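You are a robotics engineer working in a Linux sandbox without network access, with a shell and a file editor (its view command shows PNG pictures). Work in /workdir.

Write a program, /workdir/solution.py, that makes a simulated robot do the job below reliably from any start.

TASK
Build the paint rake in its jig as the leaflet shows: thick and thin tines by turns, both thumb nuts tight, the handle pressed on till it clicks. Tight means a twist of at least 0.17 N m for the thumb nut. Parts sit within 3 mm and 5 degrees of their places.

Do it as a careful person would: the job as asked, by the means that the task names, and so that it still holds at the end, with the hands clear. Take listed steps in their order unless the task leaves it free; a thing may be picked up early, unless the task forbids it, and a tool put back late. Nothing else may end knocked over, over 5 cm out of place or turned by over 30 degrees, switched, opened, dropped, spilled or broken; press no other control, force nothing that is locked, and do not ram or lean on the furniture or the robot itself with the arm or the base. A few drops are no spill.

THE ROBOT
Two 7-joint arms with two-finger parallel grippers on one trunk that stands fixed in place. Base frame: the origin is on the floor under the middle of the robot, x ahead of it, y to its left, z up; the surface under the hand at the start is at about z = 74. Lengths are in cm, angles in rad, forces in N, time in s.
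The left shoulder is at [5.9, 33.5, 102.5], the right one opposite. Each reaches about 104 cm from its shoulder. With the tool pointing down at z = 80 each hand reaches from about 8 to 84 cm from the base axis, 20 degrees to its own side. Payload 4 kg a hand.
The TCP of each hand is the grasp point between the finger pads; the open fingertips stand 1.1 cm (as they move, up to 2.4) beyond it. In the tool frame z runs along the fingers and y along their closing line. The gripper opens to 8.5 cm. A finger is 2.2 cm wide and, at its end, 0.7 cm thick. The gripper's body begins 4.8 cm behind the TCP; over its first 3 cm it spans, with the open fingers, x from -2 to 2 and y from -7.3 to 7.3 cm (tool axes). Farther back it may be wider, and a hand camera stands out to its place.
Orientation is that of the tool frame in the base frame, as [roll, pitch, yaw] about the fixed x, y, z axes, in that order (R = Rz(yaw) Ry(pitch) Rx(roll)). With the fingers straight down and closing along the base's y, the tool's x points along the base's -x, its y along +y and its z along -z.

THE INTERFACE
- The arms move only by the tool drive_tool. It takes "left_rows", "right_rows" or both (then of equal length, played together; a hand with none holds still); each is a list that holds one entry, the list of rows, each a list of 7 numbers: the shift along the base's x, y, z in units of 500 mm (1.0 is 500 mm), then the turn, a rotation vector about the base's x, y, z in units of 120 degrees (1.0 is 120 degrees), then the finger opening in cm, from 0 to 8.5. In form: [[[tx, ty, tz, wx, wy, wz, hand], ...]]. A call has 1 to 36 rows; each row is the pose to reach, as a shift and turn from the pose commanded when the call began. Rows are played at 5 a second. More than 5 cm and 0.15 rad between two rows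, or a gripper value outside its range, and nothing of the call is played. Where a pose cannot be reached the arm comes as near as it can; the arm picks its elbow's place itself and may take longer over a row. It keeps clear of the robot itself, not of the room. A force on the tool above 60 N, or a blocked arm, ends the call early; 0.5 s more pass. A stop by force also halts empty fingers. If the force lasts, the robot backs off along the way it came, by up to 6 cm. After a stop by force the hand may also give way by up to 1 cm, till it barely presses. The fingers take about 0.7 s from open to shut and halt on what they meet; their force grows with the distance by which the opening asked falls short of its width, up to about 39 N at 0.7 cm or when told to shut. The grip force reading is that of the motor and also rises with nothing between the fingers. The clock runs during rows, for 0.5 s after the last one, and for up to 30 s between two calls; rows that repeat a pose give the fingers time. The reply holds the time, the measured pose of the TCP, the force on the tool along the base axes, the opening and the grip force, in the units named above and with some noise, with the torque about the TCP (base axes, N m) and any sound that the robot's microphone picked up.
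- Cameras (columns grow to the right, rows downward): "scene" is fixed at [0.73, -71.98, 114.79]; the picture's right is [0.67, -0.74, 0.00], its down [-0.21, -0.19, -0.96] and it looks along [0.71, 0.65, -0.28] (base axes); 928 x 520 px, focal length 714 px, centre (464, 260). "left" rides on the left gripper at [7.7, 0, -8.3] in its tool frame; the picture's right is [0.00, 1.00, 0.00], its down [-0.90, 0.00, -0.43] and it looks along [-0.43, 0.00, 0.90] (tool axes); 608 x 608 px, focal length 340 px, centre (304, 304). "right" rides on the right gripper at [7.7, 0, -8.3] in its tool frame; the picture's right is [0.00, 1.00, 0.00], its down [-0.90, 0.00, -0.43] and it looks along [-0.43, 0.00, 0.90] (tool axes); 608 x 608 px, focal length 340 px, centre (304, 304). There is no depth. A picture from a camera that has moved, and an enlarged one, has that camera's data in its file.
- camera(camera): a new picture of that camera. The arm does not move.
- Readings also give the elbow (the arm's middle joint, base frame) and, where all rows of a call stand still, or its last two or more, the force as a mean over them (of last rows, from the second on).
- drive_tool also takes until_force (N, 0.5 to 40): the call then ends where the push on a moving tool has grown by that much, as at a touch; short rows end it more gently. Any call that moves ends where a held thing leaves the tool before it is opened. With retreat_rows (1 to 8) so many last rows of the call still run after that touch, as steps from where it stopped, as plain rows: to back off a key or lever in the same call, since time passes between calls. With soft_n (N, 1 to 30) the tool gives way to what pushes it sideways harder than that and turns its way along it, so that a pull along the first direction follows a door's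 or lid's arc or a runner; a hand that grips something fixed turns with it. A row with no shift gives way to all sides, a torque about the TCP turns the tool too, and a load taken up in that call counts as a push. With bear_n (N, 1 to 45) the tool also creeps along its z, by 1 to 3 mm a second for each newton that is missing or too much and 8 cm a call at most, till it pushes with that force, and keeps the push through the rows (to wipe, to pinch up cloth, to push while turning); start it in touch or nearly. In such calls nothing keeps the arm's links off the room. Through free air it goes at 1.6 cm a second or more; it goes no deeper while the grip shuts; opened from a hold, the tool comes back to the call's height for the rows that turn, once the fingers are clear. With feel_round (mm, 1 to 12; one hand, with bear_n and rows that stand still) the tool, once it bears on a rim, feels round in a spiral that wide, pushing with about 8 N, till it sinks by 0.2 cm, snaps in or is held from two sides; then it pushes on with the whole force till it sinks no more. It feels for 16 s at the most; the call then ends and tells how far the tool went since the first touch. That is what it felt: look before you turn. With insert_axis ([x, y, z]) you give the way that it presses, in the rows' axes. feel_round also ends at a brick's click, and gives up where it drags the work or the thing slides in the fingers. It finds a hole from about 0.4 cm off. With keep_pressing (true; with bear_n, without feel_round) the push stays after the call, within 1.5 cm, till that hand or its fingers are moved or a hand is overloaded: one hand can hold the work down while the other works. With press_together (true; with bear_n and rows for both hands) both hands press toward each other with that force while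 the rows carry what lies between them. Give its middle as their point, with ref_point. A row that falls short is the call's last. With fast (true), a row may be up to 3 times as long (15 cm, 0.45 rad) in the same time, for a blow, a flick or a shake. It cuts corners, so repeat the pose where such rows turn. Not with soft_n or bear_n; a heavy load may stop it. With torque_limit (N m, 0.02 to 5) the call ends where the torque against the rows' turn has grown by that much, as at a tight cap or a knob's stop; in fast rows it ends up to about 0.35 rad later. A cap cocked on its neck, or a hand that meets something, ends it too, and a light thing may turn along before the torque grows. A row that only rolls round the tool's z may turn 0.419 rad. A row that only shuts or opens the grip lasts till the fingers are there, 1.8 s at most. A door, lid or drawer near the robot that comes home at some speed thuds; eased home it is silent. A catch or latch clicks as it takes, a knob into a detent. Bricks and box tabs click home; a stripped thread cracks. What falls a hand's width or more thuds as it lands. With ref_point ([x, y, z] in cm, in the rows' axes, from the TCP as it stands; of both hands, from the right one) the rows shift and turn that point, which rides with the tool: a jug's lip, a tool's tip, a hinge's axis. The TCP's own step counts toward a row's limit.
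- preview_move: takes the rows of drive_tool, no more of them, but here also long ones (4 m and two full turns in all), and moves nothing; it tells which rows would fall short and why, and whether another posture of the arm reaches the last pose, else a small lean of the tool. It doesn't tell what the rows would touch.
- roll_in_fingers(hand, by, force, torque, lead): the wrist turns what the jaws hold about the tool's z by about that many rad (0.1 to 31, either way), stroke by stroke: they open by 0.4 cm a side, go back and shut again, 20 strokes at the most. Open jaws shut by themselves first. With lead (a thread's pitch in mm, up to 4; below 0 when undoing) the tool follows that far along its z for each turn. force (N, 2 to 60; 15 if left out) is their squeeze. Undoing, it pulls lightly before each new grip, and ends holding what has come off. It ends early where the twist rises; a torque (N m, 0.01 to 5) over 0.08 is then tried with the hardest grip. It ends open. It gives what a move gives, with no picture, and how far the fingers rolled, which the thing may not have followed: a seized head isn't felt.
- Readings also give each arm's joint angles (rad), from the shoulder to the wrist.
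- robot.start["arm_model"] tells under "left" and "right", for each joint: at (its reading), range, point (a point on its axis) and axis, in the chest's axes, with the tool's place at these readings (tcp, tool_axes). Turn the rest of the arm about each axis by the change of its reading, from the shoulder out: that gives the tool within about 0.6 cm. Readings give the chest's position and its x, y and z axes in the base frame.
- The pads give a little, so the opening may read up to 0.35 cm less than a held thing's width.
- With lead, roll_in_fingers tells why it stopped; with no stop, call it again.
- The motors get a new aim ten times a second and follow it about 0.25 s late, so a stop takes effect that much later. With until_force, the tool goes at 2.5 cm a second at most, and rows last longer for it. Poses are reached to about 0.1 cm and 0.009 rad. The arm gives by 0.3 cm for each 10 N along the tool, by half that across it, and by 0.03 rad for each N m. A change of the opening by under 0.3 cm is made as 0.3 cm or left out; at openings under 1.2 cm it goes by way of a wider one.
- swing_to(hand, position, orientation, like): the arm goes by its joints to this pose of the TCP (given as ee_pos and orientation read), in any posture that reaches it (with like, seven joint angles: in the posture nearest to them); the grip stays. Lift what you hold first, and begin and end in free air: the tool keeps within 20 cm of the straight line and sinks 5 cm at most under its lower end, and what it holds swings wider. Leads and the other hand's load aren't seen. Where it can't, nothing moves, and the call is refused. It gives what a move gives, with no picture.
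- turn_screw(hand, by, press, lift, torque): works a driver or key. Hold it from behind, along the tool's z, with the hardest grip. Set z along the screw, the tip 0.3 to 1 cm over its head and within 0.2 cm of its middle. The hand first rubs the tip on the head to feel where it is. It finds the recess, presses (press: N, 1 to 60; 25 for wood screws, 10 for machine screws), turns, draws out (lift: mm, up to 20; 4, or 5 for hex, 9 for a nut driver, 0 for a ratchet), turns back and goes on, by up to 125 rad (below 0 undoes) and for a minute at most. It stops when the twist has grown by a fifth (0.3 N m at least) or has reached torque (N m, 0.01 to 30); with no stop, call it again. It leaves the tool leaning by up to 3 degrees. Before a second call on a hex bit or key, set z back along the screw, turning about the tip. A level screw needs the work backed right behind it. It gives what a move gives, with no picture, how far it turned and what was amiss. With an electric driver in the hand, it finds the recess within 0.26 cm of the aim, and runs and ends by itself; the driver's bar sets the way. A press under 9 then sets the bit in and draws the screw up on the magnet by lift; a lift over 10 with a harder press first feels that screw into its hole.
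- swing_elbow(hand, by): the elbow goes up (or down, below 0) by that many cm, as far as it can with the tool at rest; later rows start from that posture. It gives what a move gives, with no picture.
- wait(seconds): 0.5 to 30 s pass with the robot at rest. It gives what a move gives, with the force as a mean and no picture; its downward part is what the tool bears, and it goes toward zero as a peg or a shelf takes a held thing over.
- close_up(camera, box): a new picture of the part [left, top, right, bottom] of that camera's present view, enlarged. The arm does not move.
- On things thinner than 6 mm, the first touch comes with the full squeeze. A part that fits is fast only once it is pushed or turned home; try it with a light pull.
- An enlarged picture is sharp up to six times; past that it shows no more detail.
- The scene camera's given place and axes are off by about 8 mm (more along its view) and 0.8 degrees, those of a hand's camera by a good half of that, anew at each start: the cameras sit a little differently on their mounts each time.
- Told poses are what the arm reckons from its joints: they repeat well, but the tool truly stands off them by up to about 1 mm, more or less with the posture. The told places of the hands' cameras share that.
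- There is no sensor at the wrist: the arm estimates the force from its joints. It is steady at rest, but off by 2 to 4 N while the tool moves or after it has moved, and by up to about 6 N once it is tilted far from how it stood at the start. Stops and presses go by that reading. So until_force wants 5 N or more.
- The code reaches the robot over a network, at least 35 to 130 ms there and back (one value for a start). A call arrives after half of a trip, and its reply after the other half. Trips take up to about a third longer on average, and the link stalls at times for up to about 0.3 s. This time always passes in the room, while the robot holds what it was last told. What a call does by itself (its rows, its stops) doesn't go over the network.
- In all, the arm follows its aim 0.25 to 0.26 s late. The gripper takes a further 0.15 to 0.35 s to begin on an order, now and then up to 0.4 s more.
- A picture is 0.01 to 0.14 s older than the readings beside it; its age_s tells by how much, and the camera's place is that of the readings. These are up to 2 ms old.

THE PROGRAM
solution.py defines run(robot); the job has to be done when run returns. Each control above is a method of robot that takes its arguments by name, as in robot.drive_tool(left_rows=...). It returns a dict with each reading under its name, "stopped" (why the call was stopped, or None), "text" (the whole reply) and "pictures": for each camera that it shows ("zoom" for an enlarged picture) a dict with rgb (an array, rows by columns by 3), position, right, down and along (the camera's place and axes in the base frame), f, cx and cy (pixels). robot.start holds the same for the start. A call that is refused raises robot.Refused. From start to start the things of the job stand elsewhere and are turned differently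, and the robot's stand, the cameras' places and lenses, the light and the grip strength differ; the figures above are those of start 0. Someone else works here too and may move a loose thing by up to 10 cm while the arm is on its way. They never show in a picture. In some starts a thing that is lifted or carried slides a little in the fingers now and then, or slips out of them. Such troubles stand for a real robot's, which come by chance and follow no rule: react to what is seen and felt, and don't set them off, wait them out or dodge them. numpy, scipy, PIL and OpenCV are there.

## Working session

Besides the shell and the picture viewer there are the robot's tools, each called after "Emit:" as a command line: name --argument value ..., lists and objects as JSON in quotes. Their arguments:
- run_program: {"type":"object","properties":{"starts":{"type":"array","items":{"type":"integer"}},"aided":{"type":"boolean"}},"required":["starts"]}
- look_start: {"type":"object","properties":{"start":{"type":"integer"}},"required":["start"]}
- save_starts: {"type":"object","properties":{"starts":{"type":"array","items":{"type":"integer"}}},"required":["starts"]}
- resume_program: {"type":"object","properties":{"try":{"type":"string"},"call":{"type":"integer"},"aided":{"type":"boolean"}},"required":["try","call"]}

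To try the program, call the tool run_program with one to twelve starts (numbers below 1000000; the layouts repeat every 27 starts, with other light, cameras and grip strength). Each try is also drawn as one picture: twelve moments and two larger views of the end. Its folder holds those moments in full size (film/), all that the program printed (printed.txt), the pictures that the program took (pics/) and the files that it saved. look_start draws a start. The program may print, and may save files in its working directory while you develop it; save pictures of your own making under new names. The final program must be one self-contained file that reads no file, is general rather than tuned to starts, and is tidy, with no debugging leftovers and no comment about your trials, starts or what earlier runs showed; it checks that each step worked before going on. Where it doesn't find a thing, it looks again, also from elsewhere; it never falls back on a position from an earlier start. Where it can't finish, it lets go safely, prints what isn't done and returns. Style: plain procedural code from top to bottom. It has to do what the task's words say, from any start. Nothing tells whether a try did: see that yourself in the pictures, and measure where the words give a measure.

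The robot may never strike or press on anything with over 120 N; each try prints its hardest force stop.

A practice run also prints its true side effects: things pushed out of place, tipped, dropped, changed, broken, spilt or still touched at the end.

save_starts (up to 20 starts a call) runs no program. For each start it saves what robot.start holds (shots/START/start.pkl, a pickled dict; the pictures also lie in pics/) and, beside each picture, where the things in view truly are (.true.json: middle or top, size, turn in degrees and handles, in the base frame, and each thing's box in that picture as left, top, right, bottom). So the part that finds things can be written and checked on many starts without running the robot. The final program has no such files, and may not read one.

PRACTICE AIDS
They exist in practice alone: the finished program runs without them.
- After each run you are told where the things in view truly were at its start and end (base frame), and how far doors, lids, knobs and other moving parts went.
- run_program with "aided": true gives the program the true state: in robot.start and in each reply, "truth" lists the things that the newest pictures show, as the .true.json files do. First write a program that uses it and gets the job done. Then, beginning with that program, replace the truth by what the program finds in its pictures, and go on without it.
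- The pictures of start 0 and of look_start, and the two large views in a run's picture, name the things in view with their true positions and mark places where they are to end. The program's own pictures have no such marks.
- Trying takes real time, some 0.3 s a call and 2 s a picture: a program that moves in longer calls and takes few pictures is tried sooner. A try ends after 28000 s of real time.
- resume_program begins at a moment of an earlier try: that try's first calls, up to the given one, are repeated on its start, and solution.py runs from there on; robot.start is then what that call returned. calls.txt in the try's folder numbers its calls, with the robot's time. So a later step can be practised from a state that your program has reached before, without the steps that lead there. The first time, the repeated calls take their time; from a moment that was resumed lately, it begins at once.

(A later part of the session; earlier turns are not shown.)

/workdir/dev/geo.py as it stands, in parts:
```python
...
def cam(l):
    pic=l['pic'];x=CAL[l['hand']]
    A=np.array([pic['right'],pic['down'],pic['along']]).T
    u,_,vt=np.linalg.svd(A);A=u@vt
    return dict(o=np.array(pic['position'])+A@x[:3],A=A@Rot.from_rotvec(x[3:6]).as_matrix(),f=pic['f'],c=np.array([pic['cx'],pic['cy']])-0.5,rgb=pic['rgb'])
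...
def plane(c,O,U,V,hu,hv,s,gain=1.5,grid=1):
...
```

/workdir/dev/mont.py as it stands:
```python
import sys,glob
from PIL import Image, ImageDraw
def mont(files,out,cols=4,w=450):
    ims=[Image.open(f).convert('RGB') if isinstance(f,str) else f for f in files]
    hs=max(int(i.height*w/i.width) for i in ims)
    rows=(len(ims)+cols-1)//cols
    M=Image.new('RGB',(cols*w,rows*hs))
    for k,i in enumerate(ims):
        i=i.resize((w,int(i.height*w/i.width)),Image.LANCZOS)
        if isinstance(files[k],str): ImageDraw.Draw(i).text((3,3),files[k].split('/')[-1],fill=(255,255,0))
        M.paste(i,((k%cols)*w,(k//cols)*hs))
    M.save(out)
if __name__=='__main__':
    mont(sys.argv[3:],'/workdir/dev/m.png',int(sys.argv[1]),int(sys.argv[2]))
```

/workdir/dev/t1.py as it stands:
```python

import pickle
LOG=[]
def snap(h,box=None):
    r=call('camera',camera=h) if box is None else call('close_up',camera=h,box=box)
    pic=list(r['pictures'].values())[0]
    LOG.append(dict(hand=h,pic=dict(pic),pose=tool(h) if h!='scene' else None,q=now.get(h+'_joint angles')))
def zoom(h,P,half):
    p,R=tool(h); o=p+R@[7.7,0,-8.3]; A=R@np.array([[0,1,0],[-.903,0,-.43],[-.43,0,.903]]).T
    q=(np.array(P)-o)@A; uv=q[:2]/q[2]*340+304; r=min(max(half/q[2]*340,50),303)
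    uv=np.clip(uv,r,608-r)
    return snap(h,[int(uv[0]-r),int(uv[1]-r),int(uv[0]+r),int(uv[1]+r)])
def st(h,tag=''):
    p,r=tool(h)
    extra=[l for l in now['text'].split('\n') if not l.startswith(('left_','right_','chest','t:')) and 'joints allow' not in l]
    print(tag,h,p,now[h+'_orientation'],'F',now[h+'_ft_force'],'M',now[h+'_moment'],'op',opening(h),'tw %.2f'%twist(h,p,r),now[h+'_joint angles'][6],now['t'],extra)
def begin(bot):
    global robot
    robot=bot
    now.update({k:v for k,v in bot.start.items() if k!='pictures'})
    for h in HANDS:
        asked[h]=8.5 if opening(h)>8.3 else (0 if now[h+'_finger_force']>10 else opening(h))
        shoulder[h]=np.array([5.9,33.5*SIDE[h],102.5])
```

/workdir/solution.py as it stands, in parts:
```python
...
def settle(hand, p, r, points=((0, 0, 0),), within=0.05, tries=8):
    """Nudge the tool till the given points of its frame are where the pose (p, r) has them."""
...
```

Emit:
run_program --starts '[0]'

```text
start 0: the program ran to its end; ended at 65 s after 39 calls; force stops 0; side effects: none; picture: runs/008_start0/film.png
truly, at the start (base frame, cm): rake jig middle [60.5, 6.4, 77.3], turned 173.0 degrees; rake spine middle [53.3, -31.8, 77.1], turned -93.0 degrees; thick tine middle [57.5, 21.4, 77.6], turned -90.0 degrees; thin tine middle [62.5, 34.6, 77.6], turned -90.0 degrees; thick tine middle [57.5, 34.6, 77.6], turned -90.0 degrees; thin tine middle [62.5, 25.8, 77.6], turned -90.0 degrees; thick tine middle [62.5, 30.2, 77.6], turned -90.0 degrees; thin tine middle [57.5, 25.8, 77.6], turned -90.0 degrees; thick tine middle [57.5, 30.2, 77.6], turned -90.0 degrees; clamp bar middle [59.1, -32.2, 76.1], turned -93.0 degrees; thumb nut middle [69.7, -20.4, 75.5], turned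 -20.0 degrees; thumb nut middle [71.7, -26.3, 75.2], turned -156.0 degrees; rake handle middle [65.2, -41.7, 76.3], turned 52.0 degrees; parts board middle [60.5, 28.0, 76.5], turned -90.0 degrees; parts board middle [60.8, -32.3, 74.4], turned -93.0 degrees; paint-stained t-shirt middle [66.0, 53.5, 79.4], its own corners (two of the hem, then the upper outer ends) [[68.1, 62.9, 74.2], [67.7, 59.2, 74.1], [58.2, 63.3, 76.1], [64.4, 63.0, 74.2]], the middle of its top edge [66.2, 48.6, 83.9], 12% lying open
truly, at the end (base frame, cm): rake jig middle [60.5, 6.4, 77.3], turned 173.0 degrees; rake spine middle [53.3, -31.8, 77.1], turned -93.0 degrees; thick tine middle [57.5, 21.4, 77.6], turned -90.0 degrees; thin tine middle [62.5, 34.6, 77.6], turned -90.0 degrees; thick tine middle [57.5, 34.6, 77.6], turned -90.0 degrees; thin tine middle [62.5, 25.8, 77.6], turned -90.0 degrees; thick tine middle [62.5, 30.2, 77.6], turned -90.0 degrees; thin tine middle [57.5, 25.8, 77.6], turned -90.0 degrees; thick tine middle [57.5, 30.2, 77.6], turned -90.0 degrees; clamp bar middle [59.1, -32.2, 76.1], turned -93.0 degrees; thumb nut middle [69.7, -20.4, 75.5], turned -20.0 degrees; thumb nut middle [71.7, -26.3, 75.2], turned -156.0 degrees; rake handle middle [65.2, -41.7, 76.3], turned 52.0 degrees; parts board middle [60.5, 28.0, 76.5], turned -90.0 degrees; parts board middle [60.8, -32.3, 74.4], turned -93.0 degrees; paint-stained t-shirt middle [66.0, 53.5, 79.4], its own corners (two of the hem, then the upper outer ends) [[68.1, 62.9, 74.2], [67.7, 59.2, 74.1], [58.2, 63.3, 76.1], [64.4, 63.0, 74.2]], the middle of its top edge [66.2, 48.6, 83.9], 12% lying open
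 right [ 55.8  -19.26  97.88] [2.862, 0.316, 1.875] F [-0.8, 1.1, 0.1] M [-0.23, -0.1, -0.14] op 8.53 tw 1.48 0.904 28.3 ['taken']
right [-0.142   0.3269  0.3156 -0.0015 -0.0088 -0.0062] (105, np.float64(73.981)) 4.8
 left [55.84 19.24 97.97] [-2.866, 0.325, -1.88] F [3.3, -1.1, 0.2] M [0.21, 0.14, 0.04] op 8.53 tw -1.48 1.063 62.4 ['taken']
left [-0.0529  0.0919  0.3671 -0.0006 -0.0053 -0.0017] (50, np.float64(73.992)) 5.1
```

```bash
cd /workdir; d=$(ls -d runs/* | tail -1); python3 dev/mont.py 6 310 $(ls $d/pics/*.png | tail -n +4)
```

```text
(no output)
```

View /workdir/dev/m.png

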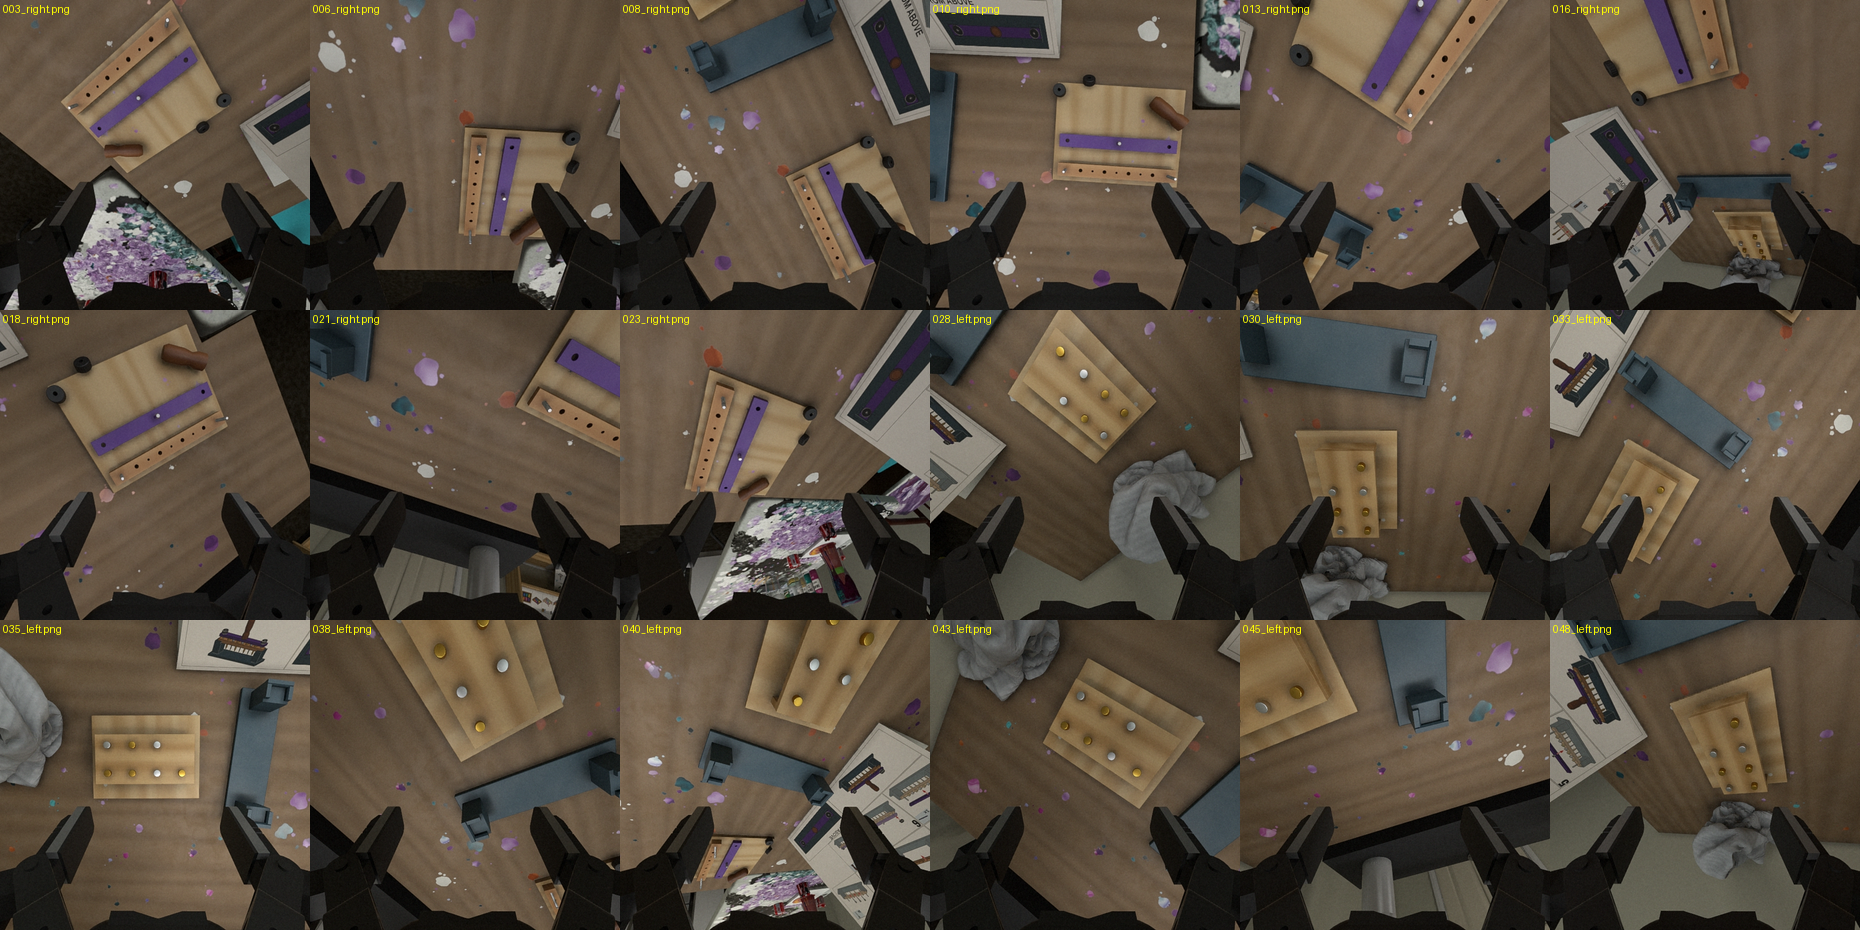

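Emit:
run_program --starts '[2,5,6,16,17,19,22,23]'

```text
start 2: the program ran to its end; ended at 63 s after 39 calls; force stops 0; side effects: none; picture: runs/009_start2/film.png
truly, at the start (base frame, cm): rake jig middle [59.5, 4.3, 77.3], turned -56.0 degrees; rake spine middle [81.6, -36.7, 75.0], turned -88.0 degrees; thick tine middle [62.5, 26.4, 77.6], turned -90.0 degrees; thick tine middle [62.5, 39.6, 77.6], turned -90.0 degrees; thin tine middle [67.5, 30.8, 77.6], turned -90.0 degrees; thin tine middle [62.5, 30.8, 77.6], turned -90.0 degrees; thick tine middle [62.5, 35.2, 77.6], turned -90.0 degrees; clamp bar middle [63.9, -36.8, 76.1], turned 86.0 degrees; thumb nut middle [75.6, -13.2, 75.5], turned 70.0 degrees; thumb nut middle [77.0, -19.5, 75.2], turned -64.0 degrees; rake handle middle [70.4, -37.3, 76.3], turned -132.0 degrees; parts board middle [65.5, 33.0, 76.5], turned -90.0 degrees; parts board middle [66.5, -26.0, 74.4], turned -90.0 degrees
truly, at the end (base frame, cm): rake jig middle [59.5, 4.3, 77.3], turned -56.0 degrees; rake spine middle [81.6, -36.7, 75.0], turned -88.0 degrees; thick tine middle [62.5, 26.4, 77.6], turned -90.0 degrees; thin tine middle [67.5, 39.6, 77.6], turned -90.0 degrees; thick tine middle [62.5, 39.6, 77.6], turned -90.0 degrees; thin tine middle [67.5, 30.8, 77.6], turned -90.0 degrees; thick tine middle [67.5, 35.2, 77.6], turned -90.0 degrees; thin tine middle [62.5, 30.8, 77.6], turned -90.0 degrees; thick tine middle [62.5, 35.2, 77.6], turned -90.0 degrees; clamp bar middle [63.9, -36.8, 76.1], turned 86.0 degrees; thumb nut middle [75.6, -13.2, 75.5], turned 70.0 degrees; thumb nut middle [77.0, -19.5, 75.2], turned -64.0 degrees; rake handle middle [70.4, -37.3, 76.3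], turned -132.0 degrees; parts board middle [65.5, 33.0, 76.5], turned -90.0 degrees; parts board middle [66.5, -26.0, 74.4], turned -90.0 degrees; paint-stained t-shirt middle [71.0, 58.5, 79.4], its own corners (two of the hem, then the upper outer ends) [[73.1, 67.9, 74.2], [72.7, 64.2, 74.1], [63.2, 68.4, 76.1], [69.4, 68.0, 74.2]], the middle of its top edge [71.1, 53.6, 83.9], 12% lying open
 right [ 55.8  -19.19  97.93] [2.862, 0.32, 1.878] F [-0.2, 0.5, -1.5] M [-0.19, 0.01, 0.05] op 8.51 tw 1.48 0.997 27.5 ['taken']
right [-2.090e-02  7.608e-01 -5.250e-01  1.800e-03  5.900e-03 -5.000e-04] (109, np.float64(74.026)) 10.2
 left [55.91 19.19 97.93] [-2.866, 0.319, -1.868] F [-0.9, -1.4, 0.8] M [-0.14, -0.13, 0.13] op 8.51 tw -1.47 0.979 61.3 ['taken']
left [ 0.0482  0.4471  0.1672  0.0048 -0.005  -0.0109] (57, np.float64(73.969)) 10.8

start 5: the program ran to its end; ended at 65 s after 39 calls; force stops 0; side effects: none; picture: runs/009_start5/film.png
truly, at the start (base frame, cm): rake jig middle [58.1, 6.1, 77.3], turned -3.0 degrees; rake spine middle [47.6, -33.9, 75.0], turned 83.0 degrees; thick tine middle [57.5, 21.4, 77.6], turned -90.0 degrees; thin tine middle [62.5, 34.6, 77.6], turned -90.0 degrees; thick tine middle [57.5, 34.6, 77.6], turned -90.0 degrees; thin tine middle [62.5, 25.8, 77.6], turned -90.0 degrees; thick tine middle [62.5, 30.2, 77.6], turned -90.0 degrees; thin tine middle [57.5, 25.8, 77.6], turned -90.0 degrees; thick tine middle [57.5, 30.2, 77.6], turned -90.0 degrees; clamp bar middle [60.9, -29.9, 76.1], turned -94.0 degrees; thumb nut middle [70.4, -18.1, 75.5], turned 15.0 degrees; thumb nut middle [67.7, -26.9, 75.5], turned -58.0 degrees; rake handle middle [72.1, -37.6, 76.1], turned -2.0 degrees;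 parts board middle [60.5, 28.0, 76.5], turned -90.0 degrees; parts board middle [62.6, -30.1, 74.4], turned -94.0 degrees; paint-stained t-shirt middle [66.0, 53.5, 79.4], its own corners (two of the hem, then the upper outer ends) [[68.1, 62.9, 74.2], [67.7, 59.2, 74.1], [58.2, 63.3, 76.1], [64.4, 63.0, 74.2]], the middle of its top edge [66.2, 48.6, 83.9], 12% lying open
truly, at the end (base frame, cm): rake jig middle [58.1, 6.1, 77.3], turned -3.0 degrees; rake spine middle [47.6, -33.9, 75.0], turned 83.0 degrees; thick tine middle [57.5, 21.4, 77.6], turned -90.0 degrees; thin tine middle [62.5, 34.6, 77.6], turned -90.0 degrees; thick tine middle [57.5, 34.6, 77.6], turned -90.0 degrees; thin tine middle [62.5, 25.8, 77.6], turned -90.0 degrees; thick tine middle [62.5, 30.2, 77.6], turned -90.0 degrees; thin tine middle [57.5, 25.8, 77.6], turned -90.0 degrees; thick tine middle [57.5, 30.2, 77.6], turned -90.0 degrees; clamp bar middle [60.9, -29.9, 76.1], turned -94.0 degrees; thumb nut middle [70.4, -18.1, 75.5], turned 15.0 degrees; thumb nut middle [67.7, -26.9, 75.5], turned -58.0 degrees; rake handle middle [72.1, -37.6, 76.1], turned -2.0 degrees; parts board middle [60.5, 28.0, 76.5], turned -90.0 degrees; parts board middle [62.6, -30.1, 74.4], turned -94.0 degrees; paint-stained t-shirt middle [66.0, 53.5, 79.4], its own corners (two of the hem, then the upper outer ends) [[68.1, 62.9, 74.2], [67.7, 59.2, 74.1], [58.2, 63.3, 76.1], [64.4, 63.0, 74.2]], the middle of its top edge [66.2, 48.6, 83.9], 12% lying open
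 right [ 55.77 -19.23  97.89] [2.866, 0.323, 1.874] F [1.1, 0.7, -0.6] M [-0.24, 0.14, -0.25] op 8.51 tw 1.47 1.058 29.8 ['taken']
right [-4.390e-02 -4.810e-02 -8.887e-01  1.500e-03 -3.000e-04 -1.400e-03] (94, np.float64(74.024)) 10.1
 left [55.92 19.23 97.99] [-2.869, 0.312, -1.878] F [-2.5, 2.0, -0.5] M [-0.17, -0.33, -0.1] op 8.51 tw -1.48 1.0 62.9 ['taken']
left [-0.0974  0.2676 -0.5351 -0.0013  0.0075  0.0012] (59, np.float64(73.966)) 10.5

start 6: the program ran to its end; ended at 62 s after 39 calls; force stops 0; side effects: none; picture: runs/009_start6/film.png
truly, at the start (base frame, cm): rake jig middle [66.3, 1.9, 77.3], turned -2.0 degrees; rake spine middle [60.1, -33.1, 76.9], turned -79.0 degrees; thick tine middle [67.5, 16.4, 77.6], turned -90.0 degrees; thin tine middle [72.5, 29.6, 77.6], turned -90.0 degrees; thick tine middle [67.5, 29.6, 77.6], turned -90.0 degrees; thin tine middle [72.5, 20.8, 77.6], turned -90.0 degrees; thick tine middle [72.5, 25.2, 77.6], turned -90.0 degrees; thin tine middle [67.5, 20.8, 77.6], turned -90.0 degrees; thick tine middle [67.5, 25.2, 77.6], turned -90.0 degrees; clamp bar middle [71.7, -44.2, 76.1], turned -87.0 degrees; thumb nut middle [74.9, -26.1, 75.5], turned 156.0 degrees; thumb nut middle [81.8, -33.6, 75.3], turned -38.0 degrees; rake handle middle [82.4, -42.4, 75.9], turned 48.0 degrees; parts board middle [70.5, 23.0, 76.5], turned -90.0 degrees; parts board middle [71.4, -37.1, 74.4], turned -88.0 degrees
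truly, at the end (base frame, cm): rake jig middle [66.3, 1.9, 77.3], turned -2.0 degrees; rake spine middle [60.1, -33.1, 76.9], turned -79.0 degrees; thick tine middle [67.5, 16.4, 77.6], turned -90.0 degrees; thin tine middle [72.5, 29.6, 77.6], turned -90.0 degrees; thick tine middle [67.5, 29.6, 77.6], turned -90.0 degrees; thin tine middle [72.5, 20.8, 77.6], turned -90.0 degrees; thick tine middle [72.5, 25.2, 77.6], turned -90.0 degrees; thin tine middle [67.5, 20.8, 77.6], turned -90.0 degrees; thick tine middle [67.5, 25.2, 77.6], turned -90.0 degrees; clamp bar middle [71.7, -44.2, 76.1], turned -87.0 degrees; thumb nut middle [74.9, -26.1, 75.5], turned 156.0 degrees; thumb nut middle [81.8, -33.6, 75.3], turned -38.0 degrees; rake handle middle [82.4, -42.4, 75.9], turned 48.0 degrees; parts board middle [71.4, -37.1, 74.4], turned -88.0 degrees; parts board middle [70.5, 23.0, 76.5], turned -90.0 degrees
 right [ 55.87 -19.21  97.97] [2.864, 0.321, 1.88] F [-1.3, -0.8, 0.3] M [0.05, -0.05, 0.02] op 8.52 tw 1.48 0.993 27.3 ['taken']
right [ 0.0515  0.2907  0.1343  0.0019  0.0023 -0.007 ] (69, np.float64(73.961)) 6.3
 left [55.85 19.3  97.92] [-2.864, 0.316, -1.873] F [0.9, 0.1, -2.2] M [0.26, 0.22, 0.04] op 8.52 tw -1.48 1.054 60.0 ['taken']
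left [-7.680e-02  1.799e-01 -8.452e-01 -8.900e-03 -1.280e-02  6.000e-04] (65, np.float64(73.952)) 5.3

start 16: the program ran to its end; ended at 60 s after 39 calls; force stops 0; side effects: none; picture: runs/009_start16/film.png
truly, at the start (base frame, cm): rake jig middle [63.4, -8.0, 77.3], turned 159.0 degrees; rake spine middle [63.7, -34.6, 77.1], turned -81.0 degrees; thick tine middle [67.5, 21.4, 77.6], turned -90.0 degrees; thin tine middle [72.5, 34.6, 77.6], turned -90.0 degrees; thick tine middle [67.5, 34.6, 77.6], turned -90.0 degrees; thin tine middle [72.5, 25.8, 77.6], turned -90.0 degrees; thick tine middle [72.5, 30.2, 77.6], turned -90.0 degrees; thin tine middle [67.5, 25.8, 77.6], turned -90.0 degrees; thick tine middle [67.5, 30.2, 77.6], turned -90.0 degrees; clamp bar middle [69.5, -33.7, 76.1], turned -81.0 degrees; thumb nut middle [82.5, -17.3, 74.6], turned -179.0 degrees; thumb nut middle [76.9, -28.3, 75.5], turned -66.0 degrees; rake handle middle [77.4, -37.5, 76.3], turned -33.0 degrees; parts board middle [70.5, 28.0, 76.5], turned -90.0 degrees; parts board middle [71.2, -33.4, 74.4], turned -81.0 degrees
truly, at the end (base frame, cm): rake jig middle [63.4, -8.0, 77.3], turned 159.0 degrees; rake spine middle [63.7, -34.6, 77.1], turned -81.0 degrees; thick tine middle [67.5, 21.4, 77.6], turned -90.0 degrees; thin tine middle [72.5, 34.6, 77.6], turned -90.0 degrees; thick tine middle [67.5, 34.6, 77.6], turned -90.0 degrees; thin tine middle [72.5, 25.8, 77.6], turned -90.0 degrees; thick tine middle [72.5, 30.2, 77.6], turned -90.0 degrees; thin tine middle [67.5, 25.8, 77.6], turned -90.0 degrees; thick tine middle [67.5, 30.2, 77.6], turned -90.0 degrees; clamp bar middle [69.5, -33.7, 76.1], turned -81.0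 degrees; thumb nut middle [82.5, -17.3, 74.6], turned -179.0 degrees; thumb nut middle [76.9, -28.3, 75.5], turned -66.0 degrees; rake handle middle [77.4, -37.5, 76.3], turned -33.0 degrees; parts board middle [70.5, 28.0, 76.5], turned -90.0 degrees; parts board middle [71.2, -33.4, 74.4], turned -81.0 degrees
 right [ 55.83 -19.15  97.88] [2.862, 0.319, 1.871] F [0.0, 1.5, -3.3] M [-0.39, -0.08, -0.18] op 8.52 tw 1.47 0.929 26.9 ['taken']
right [ 2.8090e-01 -3.9270e-01  1.2711e+00 -8.0000e-04 -3.8000e-03 -5.0000e-04] (68, np.float64(74.01)) 6.3
 left [55.85 19.16 97.89] [-2.857, 0.313, -1.88] F [-0.7, -1.2, 0.3] M [0.22, 0.08, -0.4] op 8.52 tw -1.48 1.098 58.0 ['taken']
left [ 8.3390e-01 -2.4100e-01 -1.2359e+00 -2.0000e-04  4.0000e-04  1.9000e-03] (71, np.float64(74.031)) 5.2

start 17: the program ran to its end; ended at 64 s after 39 calls; force stops 0; side effects: none; picture: runs/009_start17/film.png
truly, at the start (base frame, cm): rake jig middle [58.9, 1.1, 77.3], turned -19.0 degrees; rake spine middle [53.7, -26.5, 77.1], turned -89.0 degrees; thick tine middle [57.5, 26.4, 77.6], turned -90.0 degrees; thin tine middle [62.5, 39.6, 77.6], turned -90.0 degrees; thick tine middle [57.5, 39.6, 77.6], turned -90.0 degrees; thin tine middle [62.5, 30.8, 77.6], turned -90.0 degrees; thick tine middle [62.5, 35.2, 77.6], turned -90.0 degrees; thin tine middle [57.5, 30.8, 77.6], turned -90.0 degrees; thick tine middle [57.5, 35.2, 77.6], turned -90.0 degrees; clamp bar middle [59.5, -26.4, 76.1], turned -89.0 degrees; thumb nut middle [63.8, -17.9, 75.5], turned 39.0 degrees; thumb nut middle [67.1, -24.3, 75.5], turned -89.0 degrees; rake handle middle [71.6, -49.7, 75.4], turned -67.0 degrees; parts board middle [61.2, -26.4, 74.4], turned -89.0 degrees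; parts board middle [60.5, 33.0, 76.5], turned -90.0 degrees
truly, at the end (base frame, cm): rake jig middle [58.9, 1.1, 77.3], turned -19.0 degrees; rake spine middle [53.7, -26.5, 77.1], turned -89.0 degrees; thick tine middle [57.5, 26.4, 77.6], turned -90.0 degrees; thin tine middle [62.5, 39.6, 77.6], turned -90.0 degrees; thick tine middle [57.5, 39.6, 77.6], turned -90.0 degrees; thin tine middle [62.5, 30.8, 77.6], turned -90.0 degrees; thick tine middle [62.5, 35.2, 77.6], turned -90.0 degrees; thin tine middle [57.5, 30.8, 77.6], turned -90.0 degrees; thick tine middle [57.5, 35.2, 77.6], turned -90.0 degrees; clamp bar middle [59.5, -26.4, 76.1], turned -89.0 degrees; thumb nut middle [63.8, -17.9, 75.5], turned 39.0 degrees; thumb nut middle [67.1, -24.3, 75.5], turned -89.0 degrees; rake handle middle [71.6, -49.7, 75.4], turned -67.0 degrees; parts board middle [60.5, 33.0, 76.5], turned -90.0 degrees; parts board middle [61.2, -26.4, 74.4], turned -89.0 degrees; paint-stained t-shirt middle [66.0, 58.5, 79.4], its own corners (two of the hem, then the upper outer ends) [[68.1, 67.9, 74.2], [67.7, 64.2, 74.1], [58.2, 68.3, 76.1], [64.4, 68.0, 74.2]], the middle of its top edge [66.2, 53.6, 83.9], 12% lying open
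 right [ 55.84 -19.15  97.99] [2.861, 0.314, 1.874] F [-0.2, 2.5, 0.0] M [-0.28, 0.09, -0.09] op 8.51 tw 1.47 1.04 28.2 ['taken']
right [-0.085  -0.5957 -0.3059  0.0012  0.0043  0.0019] (134, np.float64(73.963)) 9.3
 left [55.77 19.19 97.91] [-2.864, 0.318, -1.871] F [-0.7, 1.0, -0.6] M [-0.13, -0.26, -0.18] op 8.51 tw -1.47 1.073 61.4 ['taken']
left [-0.2052  0.1269 -0.571  -0.0078  0.0029  0.0054] (51, np.float64(74.037)) 10.8

start 19: the program ran to its end; ended at 64 s after 39 calls; force stops 0; side effects: none; picture: runs/009_start19/film.png
truly, at the start (base frame, cm): rake jig middle [65.5, 12.6, 77.3], turned -3.0 degrees; rake spine middle [61.1, -16.1, 77.1], turned -91.0 degrees; thick tine middle [62.5, 31.4, 77.6], turned -90.0 degrees; thin tine middle [67.5, 44.6, 77.6], turned -90.0 degrees; thick tine middle [62.5, 44.6, 77.6], turned -90.0 degrees; thin tine middle [67.5, 35.8, 77.6], turned -90.0 degrees; thick tine middle [67.5, 40.2, 77.6], turned -90.0 degrees; thin tine middle [62.5, 35.8, 77.6], turned -90.0 degrees; thick tine middle [62.5, 40.2, 77.6], turned -90.0 degrees; clamp bar middle [66.9, -16.2, 76.1], turned -91.0 degrees; thumb nut middle [75.9, -8.2, 75.5], turned -178.0 degrees; thumb nut middle [71.7, -17.1, 75.5], turned -129.0 degrees; rake handle middle [72.0, -23.5, 76.2], turned 85.0 degrees; parts board middle [65.5, 38.0, 76.5], turned -90.0 degrees; parts board middle [68.6, -16.3, 74.4], turned -91.0 degrees; paint-stained t-shirt middle [71.0, 63.5, 79.4], its own corners (two of the hem, then the upper outer ends) [[73.1, 72.8, 74.2], [72.8, 69.2, 74.1], [63.2, 73.3, 76.1], [69.4, 73.0, 74.2]], the middle of its top edge [71.2, 58.6, 83.9], 12% lying open
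truly, at the end (base frame, cm): rake jig middle [65.5, 12.6, 77.3], turned -3.0 degrees; rake spine middle [61.1, -16.1, 77.1], turned -91.0 degrees; thick tine middle [62.5, 31.4, 77.6], turned -90.0 degrees; thin tine middle [67.5, 44.6, 77.6], turned -90.0 degrees; thick tine middle [62.5, 44.6, 77.6], turned -90.0 degrees; thin tine middle [67.5, 35.8, 77.6], turned -90.0 degrees; thick tine middle [67.5, 40.2, 77.6], turned -90.0 degrees; thin tine middle [62.5, 35.8, 77.6], turned -90.0 degrees; thick tine middle [62.5, 40.2, 77.6], turned -90.0 degrees; clamp bar middle [66.9, -16.2, 76.1], turned -91.0 degrees; thumb nut middle [75.9, -8.2, 75.5], turned -178.0 degrees; thumb nut middle [71.7, -17.1, 75.5], turned -129.0 degrees; rake handle middle [72.0, -23.5, 76.2], turned 85.0 degrees; parts board middle [65.5, 38.0, 76.5], turned -90.0 degrees
 right [ 55.8  -19.28  98.  ] [2.864, 0.319, 1.875] F [-2.6, -0.7, 0.3] M [0.07, -0.36, 0.04] op 8.52 tw 1.48 1.063 27.8 ['taken']
right [ 1.673e-01 -3.010e-01 -7.984e-01 -2.800e-03 -5.000e-04  1.200e-03] (126, np.float64(74.013)) 6.2
 left [55.83 19.29 97.93] [-2.862, 0.319, -1.871] F [-1.9, -0.2, 0.7] M [-0.25, -0.15, 0.03] op 8.52 tw -1.47 0.812 61.6 ['taken']
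left [-0.2259  0.3852 -0.0704  0.0023 -0.0042  0.0065] (66, np.float64(74.042)) 5.0

start 22: the program ran to its end; ended at 69 s after 40 calls; force stops 0; side effects: none; picture: runs/009_start22/film.png
truly, at the start (base frame, cm): rake jig middle [62.0, 6.9, 77.3], turned 162.0 degrees; rake spine middle [58.5, -32.8, 77.1], turned -90.0 degrees; thick tine middle [62.5, 21.4, 77.6], turned -90.0 degrees; thin tine middle [67.5, 34.6, 77.6], turned -90.0 degrees; thick tine middle [62.5, 34.6, 77.6], turned -90.0 degrees; thin tine middle [67.5, 25.8, 77.6], turned -90.0 degrees; thick tine middle [67.5, 30.2, 77.6], turned -90.0 degrees; thin tine middle [62.5, 25.8, 77.6], turned -90.0 degrees; thick tine middle [62.5, 30.2, 77.6], turned -90.0 degrees; clamp bar middle [64.4, -32.7, 76.1], turned -90.0 degrees; thumb nut middle [74.1, -19.1, 75.2], turned -70.0 degrees; thumb nut middle [72.0, -30.7, 75.5], turned -90.0 degrees; rake handle middle [77.0, -34.1, 75.9], turned 52.0 degrees; parts board middle [65.5, 28.0, 76.5], turned -90.0 degrees
truly, at the end (base frame, cm): rake jig middle [62.0, 6.9, 77.3], turned 162.0 degrees; rake spine middle [58.5, -32.8, 77.1], turned -90.0 degrees; thick tine middle [62.5, 21.4, 77.6], turned -90.0 degrees; thin tine middle [67.5, 34.6, 77.6], turned -90.0 degrees; thick tine middle [62.5, 34.6, 77.6], turned -90.0 degrees; thin tine middle [67.5, 25.8, 77.6], turned -90.0 degrees; thick tine middle [67.5, 30.2, 77.6], turned -90.0 degrees; thin tine middle [62.5, 25.8, 77.6], turned -90.0 degrees; thick tine middle [62.5, 30.2, 77.6], turned -90.0 degrees; clamp bar middle [64.4, -32.7, 76.1], turned -90.0 degrees; thumb nut middle [74.1, -19.1, 75.2], turned -70.0 degrees; thumb nut middle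 [72.0, -30.7, 75.5], turned -90.0 degrees; rake handle middle [77.0, -34.1, 75.9], turned 52.0 degrees; parts board middle [65.5, 28.0, 76.5], turned -90.0 degrees; parts board middle [66.0, -32.7, 74.4], turned -90.0 degrees; paint-stained t-shirt middle [71.0, 53.5, 79.4], its own corners (two of the hem, then the upper outer ends) [[73.1, 62.9, 74.2], [72.7, 59.2, 74.1], [63.2, 63.4, 76.1], [69.4, 63.0, 74.2]], the middle of its top edge [71.1, 48.6, 83.9], 12% lying open
 right [ 55.76 -19.22  97.91] [2.864, 0.312, 1.878] F [0.5, -0.1, 1.0] M [-0.03, 0.12, -0.03] op 8.51 tw 1.48 0.906 34.7 ['taken']
right [-0.1526 -0.1212 -0.7014 -0.0016 -0.0043  0.0058] (89, np.float64(73.983)) 11.0
 left [55.84 19.28 97.98] [-2.861, 0.314, -1.874] F [-1.0, -0.9, -0.8] M [0.15, -0.3, 0.03] op 8.51 tw -1.48 1.108 66.7 ['taken']
left [-5.360e-02  1.197e-01  2.847e-01  3.400e-03 -2.400e-03 -2.000e-04] (52, np.float64(73.991)) 4.9

start 23: the program ran to its end; ended at 62 s after 39 calls; force stops 0; side effects: none; picture: runs/009_start23/film.png
truly, at the start (base frame, cm): rake jig middle [61.7, -4.4, 77.3], turned 169.0 degrees; rake spine middle [51.9, -38.1, 75.3], turned -87.0 degrees; thick tine middle [62.5, 21.4, 77.6], turned -90.0 degrees; thin tine middle [67.5, 34.6, 77.6], turned -90.0 degrees; thick tine middle [62.5, 34.6, 77.6], turned -90.0 degrees; thin tine middle [67.5, 25.8, 77.6], turned -90.0 degrees; thick tine middle [67.5, 30.2, 77.6], turned -90.0 degrees; thin tine middle [62.5, 25.8, 77.6], turned -90.0 degrees; thick tine middle [62.5, 30.2, 77.6], turned -90.0 degrees; clamp bar middle [65.7, -27.2, 76.1], turned 93.0 degrees; thumb nut middle [71.7, -17.5, 75.2], turned 0.0 degrees; thumb nut middle [74.4, -28.7, 75.5], turned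 33.0 degrees; rake handle middle [72.4, -33.6, 76.3], turned 33.0 degrees; parts board middle [65.5, 28.0, 76.5], turned -90.0 degrees; parts board middle [66.5, -31.0, 74.4], turned -90.0 degrees; leaflet middle [91.1, 4.9, 87.3], turned -93.0 degrees
truly, at the end (base frame, cm): rake jig middle [61.7, -4.4, 77.3], turned 169.0 degrees; rake spine middle [51.9, -38.1, 75.3], turned -87.0 degrees; thick tine middle [62.5, 21.4, 77.6], turned -90.0 degrees; thin tine middle [67.5, 34.6, 77.6], turned -90.0 degrees; thick tine middle [62.5, 34.6, 77.6], turned -90.0 degrees; thin tine middle [67.5, 25.8, 77.6], turned -90.0 degrees; thick tine middle [67.5, 30.2, 77.6], turned -90.0 degrees; thin tine middle [62.5, 25.8, 77.6], turned -90.0 degrees; thick tine middle [62.5, 30.2, 77.6], turned -90.0 degrees; clamp bar middle [65.7, -27.2, 76.1], turned 93.0 degrees; thumb nut middle [71.7, -17.5, 75.2], turned 0.0 degrees; thumb nut middle [74.4, -28.7, 75.5], turned 33.0 degrees; rake handle middle [72.4, -33.6, 76.3], turned 33.0 degrees; parts board middle [65.5, 28.0, 76.5], turned -90.0 degrees; parts board middle [66.5, -31.0, 74.4], turned -90.0 degrees; paint-stained t-shirt middle [71.0, 53.5, 79.4], its own corners (two of the hem, then the upper outer ends) [[73.1, 62.8, 74.2], [72.7, 59.2, 74.1], [63.2, 63.3, 76.1], [69.4, 63.0, 74.2]], the middle of its top edge [71.2, 48.6, 83.9], 12% lying open
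 right [ 55.88 -19.17  98.01] [2.866, 0.323, 1.88] F [1.4, 0.8, 0.5] M [-0.14, 0.28, -0.07] op 8.51 tw 1.48 0.944 27.6 ['taken']
right [ 0.1576  0.1363 -0.5366 -0.0093  0.0069  0.0144] (103, np.float64(74.019)) 5.3
 left [55.89 19.22 97.95] [-2.868, 0.32, -1.88] F [0.3, -2.2, 0.0] M [0.19, 0.09, 0.24] op 8.51 tw -1.48 1.051 59.8 ['taken']
left [ 0.0527 -0.5382 -0.3894 -0.0033  0.0078 -0.0054] (65, np.float64(74.012)) 6.9
```

```bash
cd /workdir; cat > dev/g2.py <<'E'
import sys;sys.path.insert(0,'dev')
from geo import *
from mont import mont
L=pickle.load(open('runs/005_start0/log.pkl','rb'));C=[cam(l) for l in L]
ims=[]
def axial(c,O,ax,hu,hv,s,gain=1.8,grid=0.5):
    O=np.array(O);ax=np.array(ax,float);v=np.cross(ax,O-c['o']);v/=np.linalg.norm(v)
    return plane(c,O,ax,v,hu,hv,s,gain,grid)
a=np.radians(52-90);ax=np.array([np.cos(a),np.sin(a),-0.017])
ims.append(axial(C[18],[65.2,-41.7,76.27],ax,4.5,2,100));ims.append(axial(C[22],[65.2,-41.7,76.27],ax,4.5,2,100))
L2=pickle.load(open('runs/006_start0/log.pkl','rb'))
print(L2[5]['pose'][0],L2[3]['pose'])
ims.append(axial(cam(L2[5]),[52.05,0,96.0],[0,0,1],3,1.33,150,1.5))
ims.append(plane(C[16],[69.7,-20.4,76.1],[1,0,0],[0,-1,0],3,1.33,150,3,.5))
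ims.append(axial(C[11],[53.75,-21.6,78],[0,0,1],3,1.33,150,1.3))
ims.append(axial(C[3],[59.1,-32.1,76.5],[0,0,1],3,1.33,150,1.3))
mont(ims,'dev/m.png',2,900)
E
python3 dev/g2.py
```

```text
[ 51.19 -15.99  98.85] (array([ 5.208e+01, -1.000e-02,  9.997e+01]), array([[-5.20343897e-03, -9.99986258e-01,  6.39477738e-04],
       [-9.99945962e-01,  5.20898254e-03,  8.99667111e-03],
       [-8.99987850e-03, -5.92629553e-04, -9.99959325e-01]]))
```

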